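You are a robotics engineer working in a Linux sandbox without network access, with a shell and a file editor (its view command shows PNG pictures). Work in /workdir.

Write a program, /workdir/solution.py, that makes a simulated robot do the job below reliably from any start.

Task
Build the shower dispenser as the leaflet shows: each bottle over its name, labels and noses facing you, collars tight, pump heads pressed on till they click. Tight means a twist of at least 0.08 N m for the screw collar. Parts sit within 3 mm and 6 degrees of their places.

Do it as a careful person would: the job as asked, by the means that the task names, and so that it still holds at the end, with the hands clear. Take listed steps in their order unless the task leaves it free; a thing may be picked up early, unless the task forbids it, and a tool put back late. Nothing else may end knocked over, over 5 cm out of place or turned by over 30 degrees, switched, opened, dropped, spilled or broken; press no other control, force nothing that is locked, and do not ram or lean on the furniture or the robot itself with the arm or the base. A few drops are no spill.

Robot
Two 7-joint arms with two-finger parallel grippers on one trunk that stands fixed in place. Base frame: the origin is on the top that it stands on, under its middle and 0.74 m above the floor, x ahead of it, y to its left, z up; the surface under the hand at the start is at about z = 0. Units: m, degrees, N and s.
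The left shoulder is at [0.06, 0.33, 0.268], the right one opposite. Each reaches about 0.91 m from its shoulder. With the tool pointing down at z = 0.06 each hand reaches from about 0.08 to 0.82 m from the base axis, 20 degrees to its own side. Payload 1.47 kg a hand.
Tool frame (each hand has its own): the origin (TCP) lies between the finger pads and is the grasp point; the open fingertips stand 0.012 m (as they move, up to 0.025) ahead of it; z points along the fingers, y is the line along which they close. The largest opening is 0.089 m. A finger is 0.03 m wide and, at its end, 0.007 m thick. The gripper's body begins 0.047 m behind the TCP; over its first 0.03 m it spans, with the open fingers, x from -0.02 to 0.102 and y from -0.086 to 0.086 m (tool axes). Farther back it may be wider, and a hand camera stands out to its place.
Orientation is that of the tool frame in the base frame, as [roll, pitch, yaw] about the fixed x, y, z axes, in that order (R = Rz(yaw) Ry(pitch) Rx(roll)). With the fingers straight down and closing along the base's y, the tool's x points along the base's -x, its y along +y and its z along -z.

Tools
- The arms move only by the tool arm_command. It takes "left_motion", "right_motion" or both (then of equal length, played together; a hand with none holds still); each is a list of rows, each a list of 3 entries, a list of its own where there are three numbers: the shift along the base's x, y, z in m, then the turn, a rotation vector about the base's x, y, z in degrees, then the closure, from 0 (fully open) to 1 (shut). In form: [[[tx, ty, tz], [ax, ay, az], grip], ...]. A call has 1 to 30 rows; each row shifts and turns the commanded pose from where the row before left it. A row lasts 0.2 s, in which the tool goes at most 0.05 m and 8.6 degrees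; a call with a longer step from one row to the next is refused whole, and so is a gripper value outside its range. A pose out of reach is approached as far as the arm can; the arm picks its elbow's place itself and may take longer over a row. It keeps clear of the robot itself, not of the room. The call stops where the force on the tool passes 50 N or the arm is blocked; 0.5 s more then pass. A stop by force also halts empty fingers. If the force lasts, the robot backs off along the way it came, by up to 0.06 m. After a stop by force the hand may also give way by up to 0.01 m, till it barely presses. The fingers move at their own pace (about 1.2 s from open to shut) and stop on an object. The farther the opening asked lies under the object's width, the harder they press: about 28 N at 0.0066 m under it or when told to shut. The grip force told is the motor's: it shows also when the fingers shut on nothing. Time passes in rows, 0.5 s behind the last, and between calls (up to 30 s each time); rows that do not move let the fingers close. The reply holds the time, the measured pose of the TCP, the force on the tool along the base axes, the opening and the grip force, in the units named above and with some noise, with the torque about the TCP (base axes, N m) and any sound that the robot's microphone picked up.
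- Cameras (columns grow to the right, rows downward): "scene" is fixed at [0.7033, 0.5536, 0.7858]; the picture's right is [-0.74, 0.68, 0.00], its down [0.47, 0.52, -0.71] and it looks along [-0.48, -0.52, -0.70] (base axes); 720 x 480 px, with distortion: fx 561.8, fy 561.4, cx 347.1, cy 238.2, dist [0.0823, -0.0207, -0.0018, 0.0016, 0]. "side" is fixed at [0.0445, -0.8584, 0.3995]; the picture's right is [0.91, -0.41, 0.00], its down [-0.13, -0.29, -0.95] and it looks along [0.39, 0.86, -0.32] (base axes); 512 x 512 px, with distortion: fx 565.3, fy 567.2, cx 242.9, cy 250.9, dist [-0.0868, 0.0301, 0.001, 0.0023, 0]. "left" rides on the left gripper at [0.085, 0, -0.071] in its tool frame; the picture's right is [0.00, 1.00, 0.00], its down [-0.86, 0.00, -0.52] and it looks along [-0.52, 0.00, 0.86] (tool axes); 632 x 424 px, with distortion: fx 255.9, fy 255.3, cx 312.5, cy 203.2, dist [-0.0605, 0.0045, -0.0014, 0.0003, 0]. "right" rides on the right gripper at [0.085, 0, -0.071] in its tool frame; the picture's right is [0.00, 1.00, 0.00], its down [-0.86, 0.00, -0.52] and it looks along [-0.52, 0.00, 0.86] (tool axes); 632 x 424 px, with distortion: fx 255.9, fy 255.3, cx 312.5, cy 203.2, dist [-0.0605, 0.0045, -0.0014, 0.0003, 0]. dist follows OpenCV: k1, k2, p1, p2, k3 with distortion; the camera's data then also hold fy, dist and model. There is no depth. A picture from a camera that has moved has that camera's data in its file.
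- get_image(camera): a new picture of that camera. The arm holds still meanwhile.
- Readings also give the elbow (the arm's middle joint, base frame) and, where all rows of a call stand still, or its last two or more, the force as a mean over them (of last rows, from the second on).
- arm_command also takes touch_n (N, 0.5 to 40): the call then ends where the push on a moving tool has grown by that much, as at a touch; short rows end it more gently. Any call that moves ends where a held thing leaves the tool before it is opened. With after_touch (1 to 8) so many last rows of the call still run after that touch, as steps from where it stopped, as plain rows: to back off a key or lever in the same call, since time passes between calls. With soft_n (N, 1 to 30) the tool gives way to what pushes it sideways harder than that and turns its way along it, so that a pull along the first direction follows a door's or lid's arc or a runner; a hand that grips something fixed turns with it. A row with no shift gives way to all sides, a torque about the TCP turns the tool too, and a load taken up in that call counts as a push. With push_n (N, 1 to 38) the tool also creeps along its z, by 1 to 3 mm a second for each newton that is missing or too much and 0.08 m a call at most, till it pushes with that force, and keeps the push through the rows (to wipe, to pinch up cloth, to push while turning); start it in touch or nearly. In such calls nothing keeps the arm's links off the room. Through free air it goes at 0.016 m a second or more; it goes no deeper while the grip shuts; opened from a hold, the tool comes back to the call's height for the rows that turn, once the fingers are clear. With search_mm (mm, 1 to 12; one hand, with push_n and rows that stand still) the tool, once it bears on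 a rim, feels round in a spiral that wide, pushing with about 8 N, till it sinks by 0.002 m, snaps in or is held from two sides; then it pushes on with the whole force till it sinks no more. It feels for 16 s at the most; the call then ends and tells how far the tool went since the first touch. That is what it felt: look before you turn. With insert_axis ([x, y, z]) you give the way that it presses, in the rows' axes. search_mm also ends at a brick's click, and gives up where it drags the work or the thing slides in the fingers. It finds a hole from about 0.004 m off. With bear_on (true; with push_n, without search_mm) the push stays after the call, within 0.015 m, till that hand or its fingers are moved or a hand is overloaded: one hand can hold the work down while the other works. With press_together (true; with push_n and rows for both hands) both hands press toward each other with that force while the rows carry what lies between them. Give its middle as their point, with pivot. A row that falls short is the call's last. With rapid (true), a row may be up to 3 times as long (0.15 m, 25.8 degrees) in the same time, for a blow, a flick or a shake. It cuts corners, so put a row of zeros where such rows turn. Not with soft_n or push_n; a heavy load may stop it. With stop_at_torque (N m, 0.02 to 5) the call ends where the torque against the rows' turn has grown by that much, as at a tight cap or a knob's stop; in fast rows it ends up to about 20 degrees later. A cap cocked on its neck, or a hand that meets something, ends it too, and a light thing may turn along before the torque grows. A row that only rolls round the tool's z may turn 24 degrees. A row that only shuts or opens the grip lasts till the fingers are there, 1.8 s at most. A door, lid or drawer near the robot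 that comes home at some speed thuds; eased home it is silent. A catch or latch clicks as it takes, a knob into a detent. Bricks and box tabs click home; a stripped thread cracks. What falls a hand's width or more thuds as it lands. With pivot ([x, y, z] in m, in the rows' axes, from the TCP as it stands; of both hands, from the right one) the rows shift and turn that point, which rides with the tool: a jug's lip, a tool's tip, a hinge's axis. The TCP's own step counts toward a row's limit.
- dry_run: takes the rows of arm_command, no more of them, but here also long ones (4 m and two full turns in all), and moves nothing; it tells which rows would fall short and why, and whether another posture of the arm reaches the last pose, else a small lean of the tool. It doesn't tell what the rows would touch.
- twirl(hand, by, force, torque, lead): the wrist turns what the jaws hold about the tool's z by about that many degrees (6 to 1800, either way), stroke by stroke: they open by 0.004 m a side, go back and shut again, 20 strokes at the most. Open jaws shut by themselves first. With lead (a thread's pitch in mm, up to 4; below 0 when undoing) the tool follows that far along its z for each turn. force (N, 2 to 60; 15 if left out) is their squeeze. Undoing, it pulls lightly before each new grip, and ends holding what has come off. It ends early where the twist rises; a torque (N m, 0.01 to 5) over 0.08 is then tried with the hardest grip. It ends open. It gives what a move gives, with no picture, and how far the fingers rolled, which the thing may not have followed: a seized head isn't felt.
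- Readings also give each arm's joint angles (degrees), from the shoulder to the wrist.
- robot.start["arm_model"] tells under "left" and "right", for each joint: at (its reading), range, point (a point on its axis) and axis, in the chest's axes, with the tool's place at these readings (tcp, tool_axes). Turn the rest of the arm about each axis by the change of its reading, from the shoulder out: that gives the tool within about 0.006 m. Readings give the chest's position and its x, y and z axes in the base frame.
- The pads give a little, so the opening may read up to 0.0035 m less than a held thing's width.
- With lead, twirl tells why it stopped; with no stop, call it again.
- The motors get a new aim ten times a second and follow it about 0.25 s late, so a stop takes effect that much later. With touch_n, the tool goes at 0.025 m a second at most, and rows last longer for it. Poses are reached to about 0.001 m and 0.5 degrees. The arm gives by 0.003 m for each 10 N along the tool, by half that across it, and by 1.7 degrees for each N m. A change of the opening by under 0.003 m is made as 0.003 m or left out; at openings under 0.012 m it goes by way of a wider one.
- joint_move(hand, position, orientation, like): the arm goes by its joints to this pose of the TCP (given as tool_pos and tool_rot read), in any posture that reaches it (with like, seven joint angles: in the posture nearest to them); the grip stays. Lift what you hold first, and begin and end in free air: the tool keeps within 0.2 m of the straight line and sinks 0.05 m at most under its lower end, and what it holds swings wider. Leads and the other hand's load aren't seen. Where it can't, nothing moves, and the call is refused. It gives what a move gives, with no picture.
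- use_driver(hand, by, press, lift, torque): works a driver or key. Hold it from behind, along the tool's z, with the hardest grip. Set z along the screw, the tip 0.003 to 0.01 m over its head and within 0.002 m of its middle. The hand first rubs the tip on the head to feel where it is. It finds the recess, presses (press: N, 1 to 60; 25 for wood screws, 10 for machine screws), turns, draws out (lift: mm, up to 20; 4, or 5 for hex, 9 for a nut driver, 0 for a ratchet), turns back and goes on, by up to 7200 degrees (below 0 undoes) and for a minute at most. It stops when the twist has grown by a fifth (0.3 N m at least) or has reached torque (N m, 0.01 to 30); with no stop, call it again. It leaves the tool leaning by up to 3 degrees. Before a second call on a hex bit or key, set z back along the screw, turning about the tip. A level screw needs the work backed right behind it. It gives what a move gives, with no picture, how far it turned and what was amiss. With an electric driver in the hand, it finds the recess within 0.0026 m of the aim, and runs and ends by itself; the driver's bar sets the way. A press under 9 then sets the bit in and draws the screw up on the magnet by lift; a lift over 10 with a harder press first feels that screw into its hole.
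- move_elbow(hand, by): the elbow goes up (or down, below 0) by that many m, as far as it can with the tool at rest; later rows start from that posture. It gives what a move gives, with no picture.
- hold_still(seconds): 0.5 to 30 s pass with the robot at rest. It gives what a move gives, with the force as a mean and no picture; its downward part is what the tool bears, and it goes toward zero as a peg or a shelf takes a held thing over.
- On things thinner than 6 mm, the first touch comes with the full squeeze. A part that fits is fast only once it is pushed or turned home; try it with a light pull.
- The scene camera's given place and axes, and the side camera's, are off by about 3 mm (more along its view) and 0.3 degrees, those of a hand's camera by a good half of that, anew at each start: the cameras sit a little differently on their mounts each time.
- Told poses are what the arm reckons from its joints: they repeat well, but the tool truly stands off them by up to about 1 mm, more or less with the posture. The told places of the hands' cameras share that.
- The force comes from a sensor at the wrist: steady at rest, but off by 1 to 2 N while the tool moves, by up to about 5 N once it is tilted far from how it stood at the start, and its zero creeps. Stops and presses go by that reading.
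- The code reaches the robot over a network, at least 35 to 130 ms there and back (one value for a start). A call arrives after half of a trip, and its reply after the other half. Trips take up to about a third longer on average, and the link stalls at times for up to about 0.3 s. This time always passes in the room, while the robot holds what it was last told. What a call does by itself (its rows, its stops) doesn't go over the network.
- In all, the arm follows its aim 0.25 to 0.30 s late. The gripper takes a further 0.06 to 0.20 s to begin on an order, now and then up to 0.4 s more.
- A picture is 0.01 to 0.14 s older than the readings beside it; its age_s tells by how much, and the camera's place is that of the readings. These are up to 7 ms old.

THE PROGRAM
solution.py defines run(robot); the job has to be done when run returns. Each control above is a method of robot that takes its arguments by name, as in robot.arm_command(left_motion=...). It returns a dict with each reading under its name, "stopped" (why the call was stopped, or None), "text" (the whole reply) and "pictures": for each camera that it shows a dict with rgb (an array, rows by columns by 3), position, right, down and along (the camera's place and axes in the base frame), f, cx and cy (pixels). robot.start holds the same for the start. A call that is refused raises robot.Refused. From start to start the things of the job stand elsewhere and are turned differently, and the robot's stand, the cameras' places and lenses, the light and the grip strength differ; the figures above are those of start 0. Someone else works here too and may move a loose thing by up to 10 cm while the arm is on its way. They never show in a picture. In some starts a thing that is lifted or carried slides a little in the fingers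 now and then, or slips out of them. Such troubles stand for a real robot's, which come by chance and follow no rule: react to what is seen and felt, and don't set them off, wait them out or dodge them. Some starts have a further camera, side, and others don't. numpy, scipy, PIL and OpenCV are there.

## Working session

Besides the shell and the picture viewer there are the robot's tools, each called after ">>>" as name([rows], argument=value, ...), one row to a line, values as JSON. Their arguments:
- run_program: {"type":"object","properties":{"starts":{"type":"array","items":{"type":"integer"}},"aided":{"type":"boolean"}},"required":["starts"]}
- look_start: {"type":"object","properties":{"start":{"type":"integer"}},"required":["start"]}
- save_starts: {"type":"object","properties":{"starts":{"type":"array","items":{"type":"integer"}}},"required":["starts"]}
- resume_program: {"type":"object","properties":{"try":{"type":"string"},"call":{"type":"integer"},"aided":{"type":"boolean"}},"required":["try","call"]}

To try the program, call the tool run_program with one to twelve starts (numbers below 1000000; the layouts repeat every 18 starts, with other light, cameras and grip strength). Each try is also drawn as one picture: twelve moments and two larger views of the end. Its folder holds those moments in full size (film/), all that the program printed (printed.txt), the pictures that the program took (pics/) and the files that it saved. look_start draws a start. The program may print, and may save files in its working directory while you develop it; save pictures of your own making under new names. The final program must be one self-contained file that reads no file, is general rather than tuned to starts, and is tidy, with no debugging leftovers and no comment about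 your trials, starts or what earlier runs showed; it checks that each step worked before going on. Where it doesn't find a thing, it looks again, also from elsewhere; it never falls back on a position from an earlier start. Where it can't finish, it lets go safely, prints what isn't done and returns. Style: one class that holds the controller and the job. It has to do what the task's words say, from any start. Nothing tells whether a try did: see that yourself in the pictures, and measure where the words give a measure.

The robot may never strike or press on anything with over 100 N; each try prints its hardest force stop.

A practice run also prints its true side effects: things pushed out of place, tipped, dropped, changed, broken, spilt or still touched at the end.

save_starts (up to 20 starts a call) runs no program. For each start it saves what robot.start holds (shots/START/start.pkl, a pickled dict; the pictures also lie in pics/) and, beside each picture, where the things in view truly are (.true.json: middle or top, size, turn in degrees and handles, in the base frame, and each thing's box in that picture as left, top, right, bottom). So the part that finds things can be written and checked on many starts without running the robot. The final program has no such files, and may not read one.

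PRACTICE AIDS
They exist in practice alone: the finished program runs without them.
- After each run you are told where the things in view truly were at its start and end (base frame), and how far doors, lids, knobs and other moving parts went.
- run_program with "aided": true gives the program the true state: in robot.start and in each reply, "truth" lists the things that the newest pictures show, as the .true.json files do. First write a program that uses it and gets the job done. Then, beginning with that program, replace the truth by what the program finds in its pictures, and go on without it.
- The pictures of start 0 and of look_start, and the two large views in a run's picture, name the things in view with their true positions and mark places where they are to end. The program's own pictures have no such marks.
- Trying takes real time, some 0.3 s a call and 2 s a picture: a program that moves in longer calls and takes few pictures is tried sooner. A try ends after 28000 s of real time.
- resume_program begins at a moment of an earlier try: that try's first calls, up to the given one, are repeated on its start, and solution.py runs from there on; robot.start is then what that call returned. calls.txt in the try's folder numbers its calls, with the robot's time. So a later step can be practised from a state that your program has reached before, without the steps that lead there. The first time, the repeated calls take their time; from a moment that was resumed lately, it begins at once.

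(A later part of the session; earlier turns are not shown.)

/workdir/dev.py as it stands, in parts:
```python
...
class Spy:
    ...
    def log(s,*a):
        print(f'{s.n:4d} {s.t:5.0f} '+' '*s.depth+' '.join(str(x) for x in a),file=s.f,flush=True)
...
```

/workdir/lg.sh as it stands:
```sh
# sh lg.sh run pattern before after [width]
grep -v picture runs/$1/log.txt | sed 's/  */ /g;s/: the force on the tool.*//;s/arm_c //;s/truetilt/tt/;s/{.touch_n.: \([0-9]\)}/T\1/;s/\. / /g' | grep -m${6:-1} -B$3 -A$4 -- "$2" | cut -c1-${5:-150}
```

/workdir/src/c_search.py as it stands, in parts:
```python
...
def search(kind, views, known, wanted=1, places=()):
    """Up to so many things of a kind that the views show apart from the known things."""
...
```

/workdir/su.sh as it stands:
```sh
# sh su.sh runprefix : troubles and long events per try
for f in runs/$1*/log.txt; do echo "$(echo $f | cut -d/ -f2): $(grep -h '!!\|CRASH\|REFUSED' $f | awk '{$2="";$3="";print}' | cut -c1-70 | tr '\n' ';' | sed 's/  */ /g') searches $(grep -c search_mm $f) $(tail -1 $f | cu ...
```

>>> run_program(starts=[5,6,10,12,13,17], aided=true)

```text
start 5: the program ran to its end; ended at 484 s after 185 calls; force stops 0; side effects: none; picture: runs/012_start5/film.png
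truly, at the start (base frame, m): slate holder middle [0.281, -0.005, 0.068], turned 29.0 degrees; square green bottle middle [0.441, 0.278, 0.068], turned 21.0 degrees; square cream bottle middle [0.351, 0.411, 0.076], turned -90.0 degrees; square brown bottle middle [0.441, 0.423, 0.068], turned -17.0 degrees; locking bar middle [0.265, 0.326, 0.02], turned -90.0 degrees; dip-tube pump middle [0.39, -0.175, 0.088], turned -90.0 degrees; dip-tube pump middle [0.39, -0.23, 0.088], turned -90.0 degrees; dip-tube pump middle [0.39, -0.285, 0.088], turned -90.0 degrees; screw collar middle [0.32, -0.175, 0.019], turned -90.0 degrees; pump head middle [0.252, -0.175, 0.019], turned -90.0 degrees; screw collar middle [0.32, -0.23, 0.019], turned -90.0 degrees; pump head middle [0.252, -0.23, 0.019], turned -90.0 degrees; screw collar middle [0.334, -0.303, 0.019], turned 140.0 degrees; pump head middle [0.199, -0.337, 0.009], turned -98.0 degrees; pump board middle [0.32, -0.23, 0.065], turned -90.0 degrees; dispenser leaflet middle [0.552, -0.035, 0.133], turned -85.0 degrees
truly, at the end (base frame, m): slate holder middle [0.281, -0.005, 0.068], turned 29.0 degrees; square green bottle middle [0.441, 0.278, 0.068], turned 21.0 degrees; square cream bottle middle [0.351, 0.411, 0.076], turned -90.0 degrees; square brown bottle middle [0.441, 0.423, 0.068], turned -17.0 degrees; locking bar middle [0.265, 0.326, 0.02], turned -90.0 degrees; dip-tube pump middle [0.39, -0.175, 0.088], turned -90.0 degrees; dip-tube pump middle [0.39, -0.23, 0.088], turned -90.0 degrees; dip-tube pump middle [0.39, -0.285, 0.088], turned -90.0 degrees; screw collar middle [0.32, -0.175, 0.019], turned -90.0 degrees; pump head middle [0.252, -0.175, 0.019], turned -90.0 degrees; screw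 collar middle [0.32, -0.23, 0.019], turned -90.0 degrees; pump head middle [0.252, -0.23, 0.019], turned -90.0 degrees; screw collar middle [0.334, -0.303, 0.019], turned 140.0 degrees; pump head middle [0.199, -0.337, 0.009], turned -98.0 degrees; bottle board middle [0.31, 0.326, 0.008], turned -90.0 degrees
Trouble: the left hand didn't get hold of a head.
Trouble: the left hand didn't get hold of a head.
Trouble: the left arm was stopped: stopped (left hand): the arm was blocked (arm near the other arm); the commanded pose is now the measured one.
Trouble: the left hand didn't get hold of a head.
Not fitted: bottle, bottle, bottle, bar, pump, pump, pump, collar, collar, collar, head, head, head.

start 6: the program ran to its end; ended at 1684 s after 719 calls; force stops 1, the hardest at 51 N; side effects: none; picture: runs/012_start6/film.png
truly, at the start (base frame, m): slate holder middle [0.348, -0.059, 0.068], turned -11.0 degrees; square green bottle middle [0.382, 0.271, 0.076], turned -178.0 degrees; square cream bottle middle [0.483, 0.326, 0.068], turned 161.0 degrees; square brown bottle middle [0.514, 0.222, 0.023], turned -96.0 degrees; locking bar middle [0.315, 0.24, 0.02], turned -90.0 degrees; dip-tube pump middle [0.44, -0.275, 0.088], turned -90.0 degrees; dip-tube pump middle [0.44, -0.33, 0.088], turned -90.0 degrees; dip-tube pump middle [0.44, -0.385, 0.088], turned -90.0 degrees; screw collar middle [0.325, -0.223, 0.016], turned 40.0 degrees; pump head middle [0.302, -0.275, 0.019], turned -90.0 degrees; screw collar middle [0.37, -0.33, 0.019], turned -90.0 degrees; pump head middle [0.221, -0.344, 0.011], turned 15.0 degrees; screw collar middle [0.392, -0.432, 0.017], turned 128.0 degrees; pump head middle [0.289, -0.395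, 0.019], turned -177.0 degrees; pump board middle [0.37, -0.33, 0.065], turned -90.0 degrees; dispenser leaflet middle [0.609, -0.076, 0.133], turned -92.0 degrees
truly, at the end (base frame, m): slate holder middle [0.415, -0.044, 0.068], turned -90.0 degrees; square green bottle middle [0.415, 0.021, 0.082], turned -90.0 degrees; square cream bottle middle [0.415, -0.044, 0.082], turned -90.0 degrees; square brown bottle middle [0.415, -0.111, 0.082], turned -90.0 degrees; locking bar middle [0.416, -0.044, 0.125], turned -90.0 degrees; dip-tube pump middle [0.415, 0.02, 0.107], turned -39.0 degrees; dip-tube pump middle [0.415, -0.044, 0.107], turned -27.0 degrees; dip-tube pump middle [0.415, -0.111, 0.107], turned 156.0 degrees; screw collar middle [0.415, 0.021, 0.143], turned -44.0 degrees; pump head middle [0.4, 0.021, 0.183], turned -92.0 degrees; screw collar middle [0.415, -0.044, 0.143], turned -46.0 degrees; pump head middle [0.355, -0.237, 0.015], turned 132.0 degrees; screw collar middle [0.415, -0.111, 0.143], turned 68.0 degrees; pump head middle [0.399, -0.044, 0.183], turned -90.0 degrees
Trouble: a cream isn't where it seemed to be.
Trouble: a head didn't click.
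Trouble: the head isn't where it was.
Trouble: the head isn't where it was.
Trouble: the head isn't where it was.
Trouble: the head isn't where it was.
Not fitted: head.

start 10: the program ran to its end; ended at 606 s after 274 calls; force stops 0; side effects: ds bottle green on the floor; picture: runs/012_start10/film.png
truly, at the start (base frame, m): slate holder middle [0.29, -0.109, 0.068], turned -91.0 degrees; square green bottle middle [0.475, 0.165, 0.023], turned 119.0 degrees; square cream bottle middle [0.36, 0.267, 0.076], turned -92.0 degrees; square brown bottle middle [0.485, 0.234, 0.023], turned -69.0 degrees; locking bar middle [0.272, 0.185, 0.02], turned -92.0 degrees; dip-tube pump middle [0.39, -0.325, 0.088], turned -90.0 degrees; dip-tube pump middle [0.39, -0.38, 0.088], turned -90.0 degrees; dip-tube pump middle [0.39, -0.435, 0.088], turned -90.0 degrees; screw collar middle [0.326, -0.286, 0.019], turned -27.0 degrees; pump head middle [0.274, -0.289, 0.011], turned 5.0 degrees; screw collar middle [0.212, -0.322, 0.017], turned -107.0 degrees; pump head middle [0.252, -0.38, 0.019], turned -90.0 degrees; screw collar middle [0.315, -0.487, 0.016], turned 70.0 degrees; pump head middle [0.251, -0.451, 0.019], turned -93.0 degrees; dispenser leaflet middle [0.558, -0.125, 0.133], turned -90.0 degrees; pump board middle [0.32, -0.38, 0.065], turned -90.0 degrees
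truly, at the end (base frame, m): slate holder middle [0.355, -0.118, 0.068], turned -89.0 degrees; square green bottle middle [0.261, 0.724, -0.717], turned -76.0 degrees; square cream bottle middle [0.355, -0.118, 0.082], turned -89.0 degrees; square brown bottle middle [0.357, -0.184, 0.082], turned -89.0 degrees; locking bar middle [0.272, 0.185, 0.02], turned -92.0 degrees; dip-tube pump middle [0.39, -0.325, 0.088], turned -90.0 degrees; dip-tube pump middle [0.39, -0.38, 0.088], turned -90.0 degrees; dip-tube pump middle [0.39, -0.435, 0.088], turned -90.0 degrees; screw collar middle [0.326, -0.286, 0.019], turned -27.0 degrees; pump head middle [0.274, -0.289, 0.011], turned 5.0 degrees; screw collar middle [0.212, -0.322, 0.017], turned -107.0 degrees; pump head middle [0.252, -0.38, 0.019], turned -90.0 degrees; screw collar middle [0.315, -0.487, 0.016], turned 70.0 degrees; pump head middle [0.251, -0.451, 0.019], turned -93.0 degrees; pump board middle [0.32, -0.38, 0.065], turned -90.0 degrees
Trouble: the holder isn't where it was.
Trouble: the left arm finds no free way.
Trouble: there is no loose green or cream or brown.
Trouble: there is no loose green or cream or brown.
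Trouble: there is no loose green or cream or brown.
Trouble: there is no loose green or cream or brown.
Not fitted: bottle, bar, pump, pump, pump, collar, collar, collar, head, head, head.

start 12: the program ran to its end; ended at 1435 s after 594 calls; force stops 0; side effects: none; picture: runs/012_start12/film.png
truly, at the start (base frame, m): slate holder middle [0.354, -0.097, 0.068], turned 37.0 degrees; square green bottle middle [0.469, 0.083, 0.068], turned 176.0 degrees; square cream bottle middle [0.386, 0.256, 0.076], turned 16.0 degrees; square brown bottle middle [0.369, 0.159, 0.076], turned 96.0 degrees; locking bar middle [0.301, 0.18, 0.02], turned -86.0 degrees; dip-tube pump middle [0.44, -0.325, 0.088], turned -90.0 degrees; dip-tube pump middle [0.44, -0.38, 0.088], turned -90.0 degrees; dip-tube pump middle [0.44, -0.435, 0.088], turned -90.0 degrees; screw collar middle [0.366, -0.247, 0.011], turned 91.0 degrees; pump head middle [0.375, -0.314, 0.019], turned -148.0 degrees; screw collar middle [0.37, -0.38, 0.019], turned -90.0 degrees; pump head middle [0.262, -0.313, 0.011], turned 177.0 degrees; screw collar middle [0.387, -0.464, 0.019], turned -58.0 degrees; pump head middle [0.301, -0.533, 0.011], turned -86.0 degrees; pump board middle [0.37, -0.38, 0.065], turned -90.0 degrees; yellow t-shirt middle [0.606, -0.542, 0.031], its own corners (two of the hem, then the upper outer ends) [[0.574, -0.553, 0.009], [0.6, -0.56, 0.001], [0.664, -0.628, 0.001], [0.579, -0.442, 0.002]], the middle of its top edge [0.649, -0.525, 0.002], 22% lying open
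truly, at the end (base frame, m): slate holder middle [0.218, -0.067, 0.068], turned -90.0 degrees; square green bottle middle [0.219, 0.0, 0.082], turned -90.0 degrees; square cream bottle middle [0.219, -0.066, 0.082], turned -90.0 degrees; square brown bottle middle [0.218, -0.133, 0.082], turned -90.0 degrees; locking bar middle [0.219, -0.066, 0.125], turned 89.0 degrees; dip-tube pump middle [0.219, 0.0, 0.107], turned -112.0 degrees; dip-tube pump middle [0.219, -0.067, 0.107], turned 161.0 degrees; dip-tube pump middle [0.218, -0.133, 0.107], turned 171.0 degrees; screw collar middle [0.219, 0.0, 0.143], turned -13.0 degrees; pump head middle [0.203, -0.066, 0.187], turned -90.0 degrees; screw collar middle [0.219, -0.066, 0.143], turned -120.0 degrees; pump head middle [0.204, 0.001, 0.183], turned -91.0 degrees; screw collar middle [0.218, -0.133, 0.143], turned -90.0 degrees; pump head middle [0.301, -0.533, 0.011], turned -86.0 degrees; pump board middle [0.37, -0.38, 0.065], turned -90.0 degrees
Trouble: the head isn't where it was.
Trouble: the head isn't where it was.
Trouble: the head isn't where it was.
Trouble: the head isn't where it was.
Not fitted: head, head.

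start 13: the program ran to its end; ended at 1572 s after 636 calls; force stops 2, the hardest at 52 N; side effects: none; picture: runs/012_start13/film.png
truly, at the start (base frame, m): slate holder middle [0.337, 0.086, 0.068], turned 141.0 degrees; square green bottle middle [0.472, 0.28, 0.068], turned 35.0 degrees; square cream bottle middle [0.482, 0.352, 0.068], turned 89.0 degrees; square brown bottle middle [0.42, 0.423, 0.076], turned 170.0 degrees; locking bar middle [0.315, 0.39, 0.02], turned -90.0 degrees; dip-tube pump middle [0.44, -0.125, 0.088], turned -90.0 degrees; dip-tube pump middle [0.44, -0.18, 0.088], turned -90.0 degrees; dip-tube pump middle [0.44, -0.235, 0.088], turned -90.0 degrees; screw collar middle [0.311, -0.079, 0.018], turned 93.0 degrees; pump head middle [0.368, -0.087, 0.019], turned -149.0 degrees; screw collar middle [0.39, -0.182, 0.019], turned -14.0 degrees; pump head middle [0.294, -0.329, 0.011], turned -95.0 degrees; screw collar middle [0.362, -0.254, 0.019], turned 171.0 degrees; pump head middle [0.273, -0.205, 0.019], turned 178.0 degrees; pump board middle [0.37, -0.18, 0.065], turned -90.0 degrees; dispenser leaflet middle [0.623, 0.031, 0.133], turned -89.0 degrees
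truly, at the end (base frame, m): slate holder middle [0.337, 0.118, 0.068], turned -89.0 degrees; square green bottle middle [0.337, 0.185, 0.082], turned -89.0 degrees; square cream bottle middle [0.337, 0.119, 0.082], turned -90.0 degrees; square brown bottle middle [0.338, 0.052, 0.082], turned -89.0 degrees; locking bar middle [0.338, 0.118, 0.125], turned -89.0 degrees; dip-tube pump middle [0.336, 0.185, 0.107], turned 18.0 degrees; dip-tube pump middle [0.338, 0.119, 0.107], turned 27.0 degrees; dip-tube pump middle [0.338, 0.051, 0.107], turned 47.0 degrees; screw collar middle [0.338, 0.052, 0.143], turned 8.0 degrees; pump head middle [0.32, 0.185, 0.184], turned -88.0 degrees; screw collar middle [0.337, 0.185, 0.143], turned 15.0 degrees; pump head middle [0.322, 0.05, 0.184], turned -87.0 degrees; screw collar middle [0.337, 0.119, 0.143], turned 143.0 degrees; pump head middle [0.322, 0.119, 0.183], turned -89.0 degrees; bottle board middle [0.36, 0.39, 0.008], turned -90.0 degrees
Trouble: a head didn't click.
Trouble: a head didn't click.
The dispenser is built.

start 17: the program ran to its end; ended at 1359 s after 558 calls; force stops 0; side effects: ds head0 is still touched; picture: runs/012_start17/film.png
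truly, at the start (base frame, m): slate holder middle [0.376, -0.01, 0.068], turned -63.0 degrees; square green bottle middle [0.487, 0.312, 0.068], turned -93.0 degrees; square cream bottle middle [0.43, 0.197, 0.076], turned -50.0 degrees; square brown bottle middle [0.389, 0.314, 0.076], turned 119.0 degrees; locking bar middle [0.315, 0.29, 0.02], turned -90.0 degrees; dip-tube pump middle [0.44, -0.225, 0.088], turned -90.0 degrees; dip-tube pump middle [0.44, -0.28, 0.088], turned -90.0 degrees; dip-tube pump middle [0.44, -0.335, 0.088], turned -90.0 degrees; screw collar middle [0.37, -0.225, 0.019], turned -90.0 degrees; pump head middle [0.307, -0.192, 0.019], turned -103.0 degrees; screw collar middle [0.37, -0.28, 0.019], turned -90.0 degrees; pump head middle [0.281, -0.266, 0.019], turned 111.0 degrees; screw collar middle [0.381, -0.382, 0.017], turned -113.0 degrees; pump head middle [0.299, -0.431, 0.011], turned -87.0 degrees; pump board middle [0.37, -0.28, 0.065], turned -90.0 degrees; dispenser leaflet middle [0.597, -0.044, 0.133], turned -88.0 degrees
truly, at the end (base frame, m): slate holder middle [0.336, 0.004, 0.068], turned -90.0 degrees; square green bottle middle [0.336, 0.071, 0.082], turned -90.0 degrees; square cream bottle middle [0.336, 0.005, 0.082], turned -91.0 degrees; square brown bottle middle [0.335, -0.062, 0.082], turned -91.0 degrees; locking bar middle [0.335, 0.005, 0.125], turned 90.0 degrees; dip-tube pump middle [0.336, 0.07, 0.107], turned -27.0 degrees; dip-tube pump middle [0.336, 0.004, 0.107], turned 1.0 degrees; dip-tube pump middle [0.336, -0.063, 0.107], turned -11.0 degrees; screw collar middle [0.336, 0.071, 0.143], turned -42.0 degrees; pump head middle [0.033, 0.049, 0.025], turned -154.0 degrees; screw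 collar middle [0.336, 0.005, 0.143], turned -46.0 degrees; pump head middle [0.281, -0.266, 0.019], turned 111.0 degrees; screw collar middle [0.335, -0.062, 0.143], turned -16.0 degrees; pump head middle [0.299, -0.431, 0.011], turned -87.0 degrees
Trouble: the bar slipped out of the left hand.
Trouble: the head isn't where it was.
Trouble: the head isn't where it was.
Trouble: the head isn't where it was.
Trouble: the head isn't where it was.
Not fitted: head, head, head.
```

```bash
cd /workdir && sed -i 's/s\/\\. \/ \/g/s\/\\. \/ \/g;s\/stopped in row\/st\/;s\/ (.* hand)\/\/;s\/{.touch_n.: \\([0-9]*\\)}\/T\\1\//' lg.sh; sh lg.sh 012_start17 '!! .*head' 17 0 140; echo; sh lg.sh 012_start12 '!! .*head' 11 0 140; echo; sh lg.sh 012_start6 '!! .*head' 28 0 140
```

```text
 462 1201 < check_load q0.91 d [-0.1 0.2 -0.2] [-0.2 -0.7 -0.3] head [321.4 70.2 222.4] y-89.8 t0.7 q0.65 ERR [ 0.4 0.2 -0.6] dy0.2 tt 0
 462 1201 < measure d [-1.1 0.3 -0 ] [-0 -0 0.] q0.40 pump [336.2 70.1 106.4] y-45.4 t0.0 q0.54 ERR [ 0.2 0.1 -0.6] dy0.0 tt 0
 463 1202  r p [337.2 70 246.5] F [-0.2 0.4 -0.2] o 23.5 
 464 1204  r T5 p [335.7 69.2 230.2] F [-0.2 0.2 0.1] o 23.5 
 465 1204 < check_load q0.91 d [-0.1 0.1 -0.2] [-0.2 -0.5 -0.2] head [320.1 69.5 206.4] y-90.4 t1.0 q0.65 ERR [ 0.1 0.5 -0.6] dy0.6 tt 0
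 465 1204 < measure d [-0.3 0.1 -0 ] [ 0 -0 -0.] q0.36 pump [336 70.2 106.4] y-45.4 t0.0 q0.54 ERR [-0 0.2 -0.6] dy0.0 tt 0
 466 1205  r p [337.3 69.7 230.6] F [-0.6 0.4 0.1] o 23.5 
 467 1208  r T5 p [336.3 70.7 215.6] F [-0.7 0.1 0.6] o 23.5 st 11
 468 1212  r T18 p [337.5 71.5 215.5] F [-0.7 0.2 0.9] o 23.5 st 14
 468 1212 < push_home cpu0 False
 469 1213  r p [337.2 70.3 215.4] F [-0.4 0.3 0.1] o 34.4 heard: thud
 470 1215  r p [337.7 70.4 259.9] F [-0.4 0.6 -0.4] o 34.4 
 470 1215 > press head [320.6 70.3 192 ] y-90.4 t0.0 q0.65
 470 1215 > aim_nose head [320.6 70.3 192 ] y-90.4 t0.0 q0.65
 471 1217  joint r p [336.4 70.7 255.8] F [-0.3 0.5 -0.2] o 34.4 
 472 1218  r p [336.4 70.6 255.8] F [-0.4 0.4 0 ] o 40.3 
 473 1218 < measure d [0 0 0.] [0 0 0.] q0.02 head [320.6 70.3 192 ] y-90.4 t0.0 q0.65 ERR [285.6 24.3 166 ] dy59.6 tt 75
 473 1218 !! aim_nose the head isn't where it was

 499 1266  r T5 p [217.6 -65.9 223.5] F [0.4 0.2 0.4] o 0.0 st 8
 500 1270  r T24 p [219.5 -62 222.9] F [ 0.5 -0.3 1.7] o 0.0 st 17
 501 1275  r T32 p [221.9 -57.5 222.5] F [ 0.1 -0.3 2.2] o 0.0 st 21
 502 1280  r T40 p [223.8 -53.8 221.6] F [ 0 -0.4 1.3] o 0.0 st 25
 503 1286  r T40 p [225.9 -49.5 220.5] F [0.2 0.1 2.1] o 0.0 st 26
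 503 1286 < push_home cpu0 False
 504 1288  r p [225.6 -49.8 260.7] F [ 0.9 0 -0.3] o 0.0 
 504 1288 > aim_nose head [202.6 -67.1 184.2] y-89.9 t0.1 q0.52
 505 1289  joint r p [218.5 -66.5 248.3] F [ 0.6 0.4 -0.6] o 0.0 
 506 1290  r p [218.5 -66.4 248.3] F [ 0.2 0.2 -0.3] o 40.0 
 507 1290 < measure d [0 0 0.] [0 0 0.] q0.16 head [202.6 -67.1 184.2] y-89.9 t0.1 q0.52 ERR [-0.4 -1.1 -2.8] dy0.1 tt 11
 507 1290 !! aim_nose the head isn't where it was

 490 1275 < push_home cpu0 False
 491 1276  r p [414.5 22.2 211 ] F [ 0.2 -0.1 0.2] o 34.4 
 492 1278  r p [415.6 21.7 255.7] F [ 0.1 -0.1 0.3] o 34.4 
 492 1278 > press head [399.2 22.5 188.1] y-90.3 t0.0 q0.65
 492 1278 > aim_nose head [399.2 22.5 188.1] y-90.3 t0.0 q0.65
 493 1279  joint r p [414.9 22.5 251.9] F [0.3 0 0.4] o 34.4 
 494 1280  r p [414.9 22.5 251.8] F [0.3 0 0.3] o 40.5 
 495 1280 < measure d [ 0.2 -0 0.5] [-0 -0 -0.5] q0.71 head [399.3 22.6 188.6] y-90.9 t0.0 q0.65 ERR [-0.7 -0.4 -0.4] dy0.1 tt 1
 496 1282  r p [414.9 22.5 251.8] F [ 0.3 -0.1 0.2] o 0.0 
 497 1283  r p [413.9 21.9 235.6] F [ 0.1 -0.1 0.4] o 0.0 
 498 1285  r T5 p [415.4 23.4 223.3] F [-0.7 -0.4 5 ] o 0.0 
 499 1290  r T24 p [417.1 27.6 223 ] F [-1.1 -0.5 3.5] o 0.0 st 20
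 500 1295  r T32 p [417.7 29.4 222.8] F [0.4 0.1 0.3] o 0.0 st 23
 501 1301  r T40 p [421.2 32.8 220.5] F [-3.9 -1.6 38.7] o 0.0 
 502 1304  r T40 p [421.8 33.8 222 ] F [-1.3 -1.9 5.4] o 0.0 st 10
 502 1304 < push_home cpu0 False
 503 1306  r p [422 33.9 260.2] F [0.2 0.1 0.2] o 0.0 stops so far: 1, the hardest at 51 N
 503 1306 > aim_nose head [399.3 22.6 185.7] y-90.9 t0.0 q0.65
 504 1307  joint r p [415.2 22.3 250.1] F [0.3 0.1 0.3] o 0.0 stops so far: 1, the hardest at 51 N
 505 1308  r p [415.1 22.5 249.6] F [0.3 0 0.3] o 40.0 stops so far: 1, the hardest at 51 N
 506 1308 < measure d [0.2 1.3 0.7] [-0 -0 3.5] q0.43 head [399.5 23 186.4] y-87.4 t0.1 q0.65 ERR [-0.5 1 -0.6] dy0.6 tt 10
 507 1309  r p [414.2 24.1 245.2] F [0.3 0 0.6] o 40.0 stops so far: 1, the hardest at 51 N
 508 1314  r T5 p [414.1 23.7 211.2] F [0.2 0 0.3] o 40.0 stops so far: 1, the hardest at 51 N
 509 1315  r p [414.1 23.7 211.2] F [ 0.1 -0.1 0.5] o 25.2 stops so far: 1, the hardest at 51 N
 510 1316  r {'stop_at_torque': 0.3, 'touch_n': 20} p [414.1 23.7 211.2] F [0.1 0 0.6] o 25.2 stops so far: 1, the hardest at 51 N
 511 1317  r p [414.1 23.7 211.1] F [0.2 0.1 0.4] o 39.6 stops so far: 1, the hardest at 51 N
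 512 1319  r p [414.1 23.8 256.4] F [0 0 0.2] o 39.6 stops so far: 1, the hardest at 51 N
 513 1319 < measure d [0.1 0.1 0.1] [-0 -0 -0.6] q0.44 head [399.6 24.1 186.4] y-90.9 t0.1 q0.65 ERR [-0.4 1.1 -0.6] dy0.1 tt 10
 513 1319 !! press a head didn't click
```

```bash
cd /workdir && for f in runs/01[012]*/log.txt; do grep -v picture $f | awk -v f=$f '/check_load/{k=$0; sub(/.*\] \[[^]]*\] /,"",k); sub(/ .*/,"",k)} /search_mm/{print f, k, prev " >>> " $0} {prev=$0}' ; done | sed 's/  */ /g;s/runs\///;s/\/log.txt//;s/arm_c//g;s/{[^}]*}//g;s/stopped in row[^>]*>>>/>>>/;s/ [0-9]* [0-9]* \. //g' | cut -c1-330
```

```text
010_start1 collar r  p [295.9 104.6 179.9] F [-0.1 0.8 -0.5] o 31.6 >>> r  p [298.1 106.1 169.2] F [0. 0.4 0.5] o 31.2 stopped in row 5 (right hand): it sank and bears again, or is held from two sides; the com the right tool went since the first touch: [0.0016, 0.0008, -0.0108]
010_start1 collar r  p [287.7 39.1 181.5] F [-0.7 1.6 -0.9] o 31.2 >>> r  p [290.4 37.3 174.5] F [-0.4 2.3 -0.5] o 31.2 stopped in row 5 (right hand): it sank and bears again, or is held from two sides; the com the right tool went since the first touch: [0.0032, -0.0021, -0.0067]
011_start4 head r  p [374.9 -52.4 215. ] F [ 0.1 -0.1 -0.8] o 23.5 >>> r  p [377.3 -53.2 209.3] F [-0.9 -0.2 7.3] o 23.5 the right tool went since the first touch: [0.0016, -0.0015, -0.0031]
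011_start5 head r  p [308.8 109. 215.6] F [0.4 0.3 0.4] o 24.0 >>> r  p [302.5 110.8 210.1] F [ 3.6 -2. 9.2] o 24.0 the right tool went since the first touch: [-0.0064, 0.0015, -0.0053]
012_start13 collar r  p [329.4 186.3 182.9] F [ 0.7 0.2 -0.2] o 31.2 >>> r  p [328.3 181.1 173.5] F [0.4 0.2 0.8] o 31.2 stopped in row 5 (right hand): it sank and bears again, or is held from two sides; the com the right tool went since the first touch: [-0.002, -0.0051, 0.0004]
012_start13 head r  p [339.5 119.5 216.4] F [0.5 0. 0.7] o 23.6 >>> r  p [339.2 120. 216.2] F [1.7 0.1 8.4] o 23.6 the right tool went since the first touch: [-0.0007, -0.0002, -0.0001]
012_start13 head r  p [339.2 119.8 216.6] F [0.7 0. 0.9] o 23.6 >>> r  p [333.6 121.3 214.7] F [ 1.9 -0.4 8. ] o 23.6 the right tool went since the first touch: [-0.0059, 0.0008, -0.0017]
012_start17 collar r  p [329.4 3.7 182.4] F [-0.6 0.1 -0.2] o 31.3 >>> r  p [331.6 5.1 172.1] F [-1.2 0.4 6.6] o 31.3 the right tool went since the first touch: [0.0019, 0.001, -0.0003]
```

```bash
cd /workdir && cat > t2.py <<'EOF'
import re,glob,numpy as np
for f in sorted(glob.glob('runs/01[12]*/log.txt')):
    L=[l for l in open(f) if 'picture' not in l]
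    P=lambda l:np.array(re.search(r' p \[([^\]]*)\]',l)[1].split(),float)
    for i,l in enumerate(L):
        if "'touch_n': 18" in l:
            j=max(k for k in range(i) if 'check_load' in L[k]); k=max(k for k in range(j) if ' p [' in L[k])
            h=np.array(re.search(r'head \[([^\]]*)\]',L[j])[1].split(),float); e=np.array(re.search(r'ERR \[([^\]]*)\]',L[j])[1].split(),float)
            pm=np.array(re.search(r'pump \[([^\]]*)\]',L[j+1])[1].split(),float); pe=np.array(re.search(r'ERR \[([^\]]*)\]',L[j+1])[1].split(),float)
            off=h-e-P(L[k])+[15.5,0,-11]; T=[x for x in L[j:i+1] if ' p [' in x][1:]
            print(f[5:-8],'tt',L[j].split()[-1],'relerr',(e-pe)[:2].round(1),*[str((P(x)+off-np.r_[(pm-pe)[:2],0]).round(1))+('S' if 'search' in x else '')+('!' if 'snap' in x else '') for x in T])
EOF
python t2.py
```

```text
011_start4 tt 0 relerr [ 0.1 -0.1] [-1.000e-01  8.000e-01  1.812e+02] [  0.6   0.2 172.8]!
011_start4 tt 4 relerr [0.9 0.5] [-5.000e-01  1.000e-01  1.845e+02] [ -0.6   0.2 183.6] [  1.8  -0.6 177.9]S [  3.7   0.4 174. ]!
011_start4 tt 5 relerr [ 2.1 -0.8] [ -1.3   0.6 180.8] [  0.   -1.5 174.4]!
011_start5 tt 4 relerr [-2.6  0.3] [ 2.400e+00 -1.000e-01  1.821e+02] [  2.3   0.2 182.1] [ -4.    2.  176.6]S [ -2.7   3.7 172.1]!
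011_start5 tt 1 relerr [0.4 1.1] [ -0.2  -1.5 181.6] [  2.2  -3.6 177.6]
012_start12 tt 0 relerr [0.3 0.8] [ -1.4  -0.3 180.8] [ -0.2   0.9 177.2]
012_start12 tt 1 relerr [1.3 0.7] [-6.000e-01 -1.000e-01  1.814e+02] [ -0.4   0.  178. ]
012_start13 tt 2 relerr [0.5 0. ] [ -0.5   0.2 180.8] [ -0.2   1.2 177.3]
012_start13 tt 0 relerr [-2.2 -1. ] [  2.3   1.2 183.2] [  2.6   1.7 183.2] [ -3.    3.2 181.3]S [ -0.8   4.5 180.4]
012_start13 tt 1 relerr [0.8 0.1] [ -0.4  -0.6 181.8] [  0.8  -2.  180.9]
012_start17 tt 0 relerr [0.1 0.3] [1.000e-01 5.000e-01 1.814e+02] [  1.3   1.3 181.3]
012_start6 tt 1 relerr [0.5 0. ] [-1.000e-01  8.000e-01  1.815e+02] [  0.8   0.5 178.4]
012_start6 tt 1 relerr [0.2 0.6] [  0.4   0.3 181. ] [  1.3   1.3 180.6]
012_start6 tt 2 relerr [1.3 0.2] [ -1.1  -0.4 181.9] [ -0.7  -1.4 181.4]
```

```bash
cd /workdir && wc -l src/*.py && cat src/e_motion.py
```

```text
  139 src/a_geom.py
   30 src/b_colour.py
  186 src/b_shapes.py
   88 src/c_fit.py
   34 src/c_print.py
  234 src/c_search.py
  147 src/d_arm.py
  199 src/e_motion.py
  215 src/f_see.py
  475 src/g_job.py
 1747 total
FACING = -90
PARKED = {"left": shift(0.19, 0.56, 0.36) @ down(240), "right": shift(0.19, -0.56, 0.36) @ down(-240)}
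HUBS = {"left": shift(0.35, 0.15, 0.4) @ down(130), "right": shift(0.35, -0.15, 0.4) @ down(-130)}
WAYS_UP = (Z, Z + 0.7 * X)
SURVEYS = (((0.36, -0.05, 90), (0.36, 0.18, 90), (0.45, 0.3, 180), (0.36, 0.17, 270), (0.36, 0.45, 270)),
           ((0.3, 0.02, 30), (0.48, 0.1, 130), (0.3, 0.12, 180), (0.5, 0.38, 220), (0.28, 0.42, 280)))
CAMERA_PLACE, CAMERA_SLANT, TABLE_TINT = np.array([0.085, 0, -0.071]), 31, np.array([1.13, 1.03, 0.84])
COUNTS = {"leaflet": 1, "holder": 1, "pump board": 1, "bottle board": 1, "pump": 3, "bar": 1,
          "green": 1, "brown": 1, "cream": 1, "collar": 3, "head": 3}
LEAST_QUALITY = {**dict.fromkeys(COUNTS, 0.27), "cream": 0.2, "bottle board": 0.2, "leaflet": 0.22, "bar": 0.22, "pump": 0.22}
SEATS = {**dict.fromkeys(BOTTLES, 0.014), "bar": 0.121, "pump": 0.149, "collar": 0.1405, "head": 0.18}
ENTRIES = {**dict.fromkeys(BOTTLES, (0.036,)), "bar": (0.042,), "pump": (0.135, 0.042), "collar": (0.054,),
           "head": (0.016,)}
MEETING_PLACES = ((0.33, 0, 0.3), (0.4, 0, 0.33), (0.3, 0, 0.38))
COLLAR_TIGHT, HEAD_HOME = 0.1315, 0.172
STEPS = [BOTTLES] * 3 + [("bar",)] + [("pump",)] * 3 + [("collar",)] * 3 + [("head",)] * 3


class Dispenser:
    """The controller and the job. A step that goes wrong raises RuntimeError and is tried anew."""

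    def __init__(self, robot):
        self.robot, self.now = robot, robot.start
        self.arms = {hand: arm_model(robot.start, hand) for hand in HANDS}
        self.closure = dict.fromkeys(HANDS, 0.0)
        self.loads = {}
        self.trims = {hand: np.eye(4) for hand in HANDS}
        self.tints = {hand: [] for hand in HANDS}
        self.things = [new_thing("column", shift(*arm.points[0, :2], 0)) for arm in self.arms.values()]
        self.things.append(new_thing("mast", shift(0.04, 0, 0)))
        self.parked = {hand: self.body(hand, PARKED[hand]) for hand in HANDS}
        self.holder, self.calibrated, self.surveys, self.clicks, self.decoys = None, False, 0, 0, []

    # Moving

    def tool(self, hand):
        frame = shift(self.now[f"{hand}_tool_pos"])
        frame[:3, :3] = Rotation.from_euler("xyz", self.now[f"{hand}_tool_rot"], degrees=True).as_matrix()
        return frame

    def joints(self, hand):
        return np.array(self.now[f"{hand}_joint angles"], float)

    def opening(self, hand):
        return self.now[f"{hand}_opening"]

    def without(self, *things):
        return [other for other in self.things if all(other is not thing for thing in things)]

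    def call(self, control, hand, arguments):
        """Runs a control of the robot and keeps track of what the hands hold."""
        self.now = getattr(self.robot, control)(**arguments)
        self.clicks += any(sound in self.now["text"].partition("heard:")[2] for sound in ("snap", "click"))
        for holder, load in list(self.loads.items()):
            load.thing.pose = self.tool(holder) @ load.offset
            if self.opening(holder) < 0.004 or (holder == hand and "left the tool" in (self.now["stopped"] or "")):
                del self.loads[holder]
                self.things = self.without(load.thing)
                raise RuntimeError(f"the {load.thing.kind} slipped out of the {holder} hand")

    def rows(self, hand, steps, **options):
        motion = [[list(map(float, offset)), list(map(float, spin)), self.closure[hand]] for offset, spin in steps]
        self.call("arm_command", hand, {f"{hand}_motion": motion, **options})

    def stay(self, hand, count, **options):
        self.rows(hand, [(np.zeros(3), np.zeros(3))] * count, **options)

    def jaws(self, hand, opening):
        self.closure[hand] = float(np.clip(1 - opening / 0.089, 0, 1))
        self.stay(hand, 1)

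    def glide(self, hand, goal, step=0.02, **options):
        """Moves straight to a pose; with touch_n, tells whether a touch ended the move."""
        offset, spin = change(self.tool(hand), goal)
        count = int(np.ceil(max(np.linalg.norm(offset) / step, np.linalg.norm(spin) / 5, 1)))
        return self.follow(hand, [(offset / count, spin / count)] * count, **options)

    def follow(self, hand, steps, **options):
        for first in range(0, len(steps), 30):
            self.rows(hand, steps[first:first + 30], **options)
            if self.now["stopped"] and "touch_n" in options:
                return True
            if self.now["stopped"]:
                raise RuntimeError(f"the {hand} arm was stopped: {self.now['stopped']}")
        return False

    def lower(self, hand, goal, force=5):
        """Feels its way to a pose; tells whether something holds the tool up."""
        left = np.inf
        while self.glide(hand, goal, 0.002, touch_n=force):
            before, left = left, np.linalg.norm(change(self.tool(hand), goal)[0])
            if left < 0.006 or before - left < 0.0015:
                return True
        return False

    def body(self, hand, tool=None):
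        """An arm as it stands, or at a tool pose: hand, forearm and upper arm."""
        _, points, axes = forward(self.arms[hand], self.joints(hand) if tool is None else posture(self.arms[hand], tool))
        return [new_hand(self.tool(hand) if tool is None else tool, self.opening(hand)), forearm(points, axes),
                new_thing("limb", along(points[1], points[3] - points[1]))]

    def obstacles(self, hand, *ignored):
        load = [self.loads[hand].thing] if hand in self.loads else []
        return self.without(*load, *ignored) + self.body(partner(hand))

    def room(self, hand, joints, tool=None, obstacles=None):
        """Clearance of an arm and its load in a posture."""
        frame, points, axes = forward(self.arms[hand], joints)
        frame = frame if tool is None else tool
        obstacles = self.obstacles(hand) if obstacles is None else obstacles
        movers = [new_hand(frame, self.opening(hand))]
        if hand in self.loads:
            movers.append(new_thing(self.loads[hand].thing.kind, frame @ self.loads[hand].offset))
        unseen = frame[2, 3] - 0.28 if not self.surveys else 1
        return min(unseen, clearance(movers, obstacles), self.forearm_room(hand, joints, obstacles))

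    def forearm_room(self, hand, joints, obstacles):
        _, points, axes = forward(self.arms[hand], joints)
        return clearance([forearm(points, axes)],
                         [thing for thing in obstacles if thing.kind not in ("column", "mast")])

    def stance(self, hand, tool, opening, obstacles):
        """Clearance of an empty hand at a pose; below zero where the arm can't get there."""
        joints, obstacles = posture(self.arms[hand], tool), obstacles + self.parked[partner(hand)]
        if joints is None or self.forearm_room(hand, joints, obstacles) < 0.005:
            return -1.0
        return clearance([new_hand(tool, opening)], obstacles)

    def shafts(self, hand, frame, start, obstacles):
        """Poses and postures in free air that lie above a pose: straight above it, else slantwise."""
        least = min(self.room(hand, start, frame, obstacles), 0.004) - 0.003
        for way in WAYS_UP:
            joints = start
            for rise in np.arange(0, 0.3, 0.02):
                above = moved(frame, rise * way)
                joints = posture(self.arms[hand], above, joints)
                room = -1 if joints is None else self.room(hand, joints, above, obstacles)
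                if room < least:
                    break
                if room > 0.018 and round(rise / 0.02) % 2 == 0:
                    yield rise * (1 + way[0]), above, joints
            else:
                return

    def travel(self, hand, goal):
        """Takes the tool to a pose, by a roundabout way if there is no direct one."""
        for via in (None, HUBS[hand], PARKED[hand]):
            if (via is None or self.route(hand, via)) and self.route(hand, goal):
                return
        raise RuntimeError(f"the {hand} arm finds no free way")

    def route(self, hand, goal):
        """Takes the tool to a pose through free air, no higher than it has to; tells whether it got there."""
        joints, obstacles = posture(self.arms[hand], goal), self.obstacles(hand)
        starts = list(self.shafts(hand, self.tool(hand), self.joints(hand), obstacles))
        least = 0.012 if starts else min(self.room(hand, self.joints(hand)) - 0.006, 0.012)
        starts = starts or [(0, self.tool(hand), self.joints(hand))]
        ends = [] if joints is None else list(self.shafts(hand, goal, joints, obstacles))
        for start, end in sorted(itertools.product(starts, ends), key=lambda pair: pair[0][0] + pair[1][0]):
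            shares = np.linspace(0, 1, int(np.abs(end[2] - start[2]).max() / 5) + 3)[1:-1]
            if all(self.room(hand, start[2] + share * (end[2] - start[2]), None, obstacles) > min(
                    least + 0.1 * min(share, 1 - share), 0.028) for share in sorted(shares, key=lambda s: abs(s - 0.5))):
                if start[0]:
                    self.glide(hand, start[1])
                if self.swing(hand, *end[1:]):
                    if end[0]:
                        self.glide(hand, goal)
                    return True
                break
        return False

    def swing(self, hand, goal, joints):
        """Moves by the joints; tells whether the robot would."""
        axes = goal[:3, :3]
        angles = [heading([axes[2, 2], axes[2, 1]]), heading([np.hypot(*axes[:2, 0]), -axes[2, 0]]), heading(axes[:, 0])]
        if np.hypot(*axes[:2, 0]) < 1e-4:
            angles[0], angles[2] = heading([axes[1, 1], -axes[1, 2]]), 0.0
        try:
            self.call("joint_move", hand, dict(hand=hand, position=goal[:3, 3].tolist(),
                                               orientation=list(map(float, angles)), like=joints.tolist()))
        except self.robot.Refused:
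            return False
        if self.now["stopped"]:
            raise RuntimeError(f"the {hand} arm was stopped: {self.now['stopped']}")
        return True

    def rise(self, hand):
        """Lifts the tool straight up, over all that stands on the table."""
        lack = 0.33 - self.tool(hand)[2, 3]
        if lack > 0.005:
            self.glide(hand, moved(self.tool(hand), lack * Z), 0.015)

    def park(self, hand):
        if np.linalg.norm(change(self.tool(hand), PARKED[hand])[0]) > 0.02:
            self.travel(hand, PARKED[hand])

    def hands_for(self, place):
        return sorted(HANDS, key=lambda hand: np.linalg.norm(place - self.arms[hand].points[0]))
```

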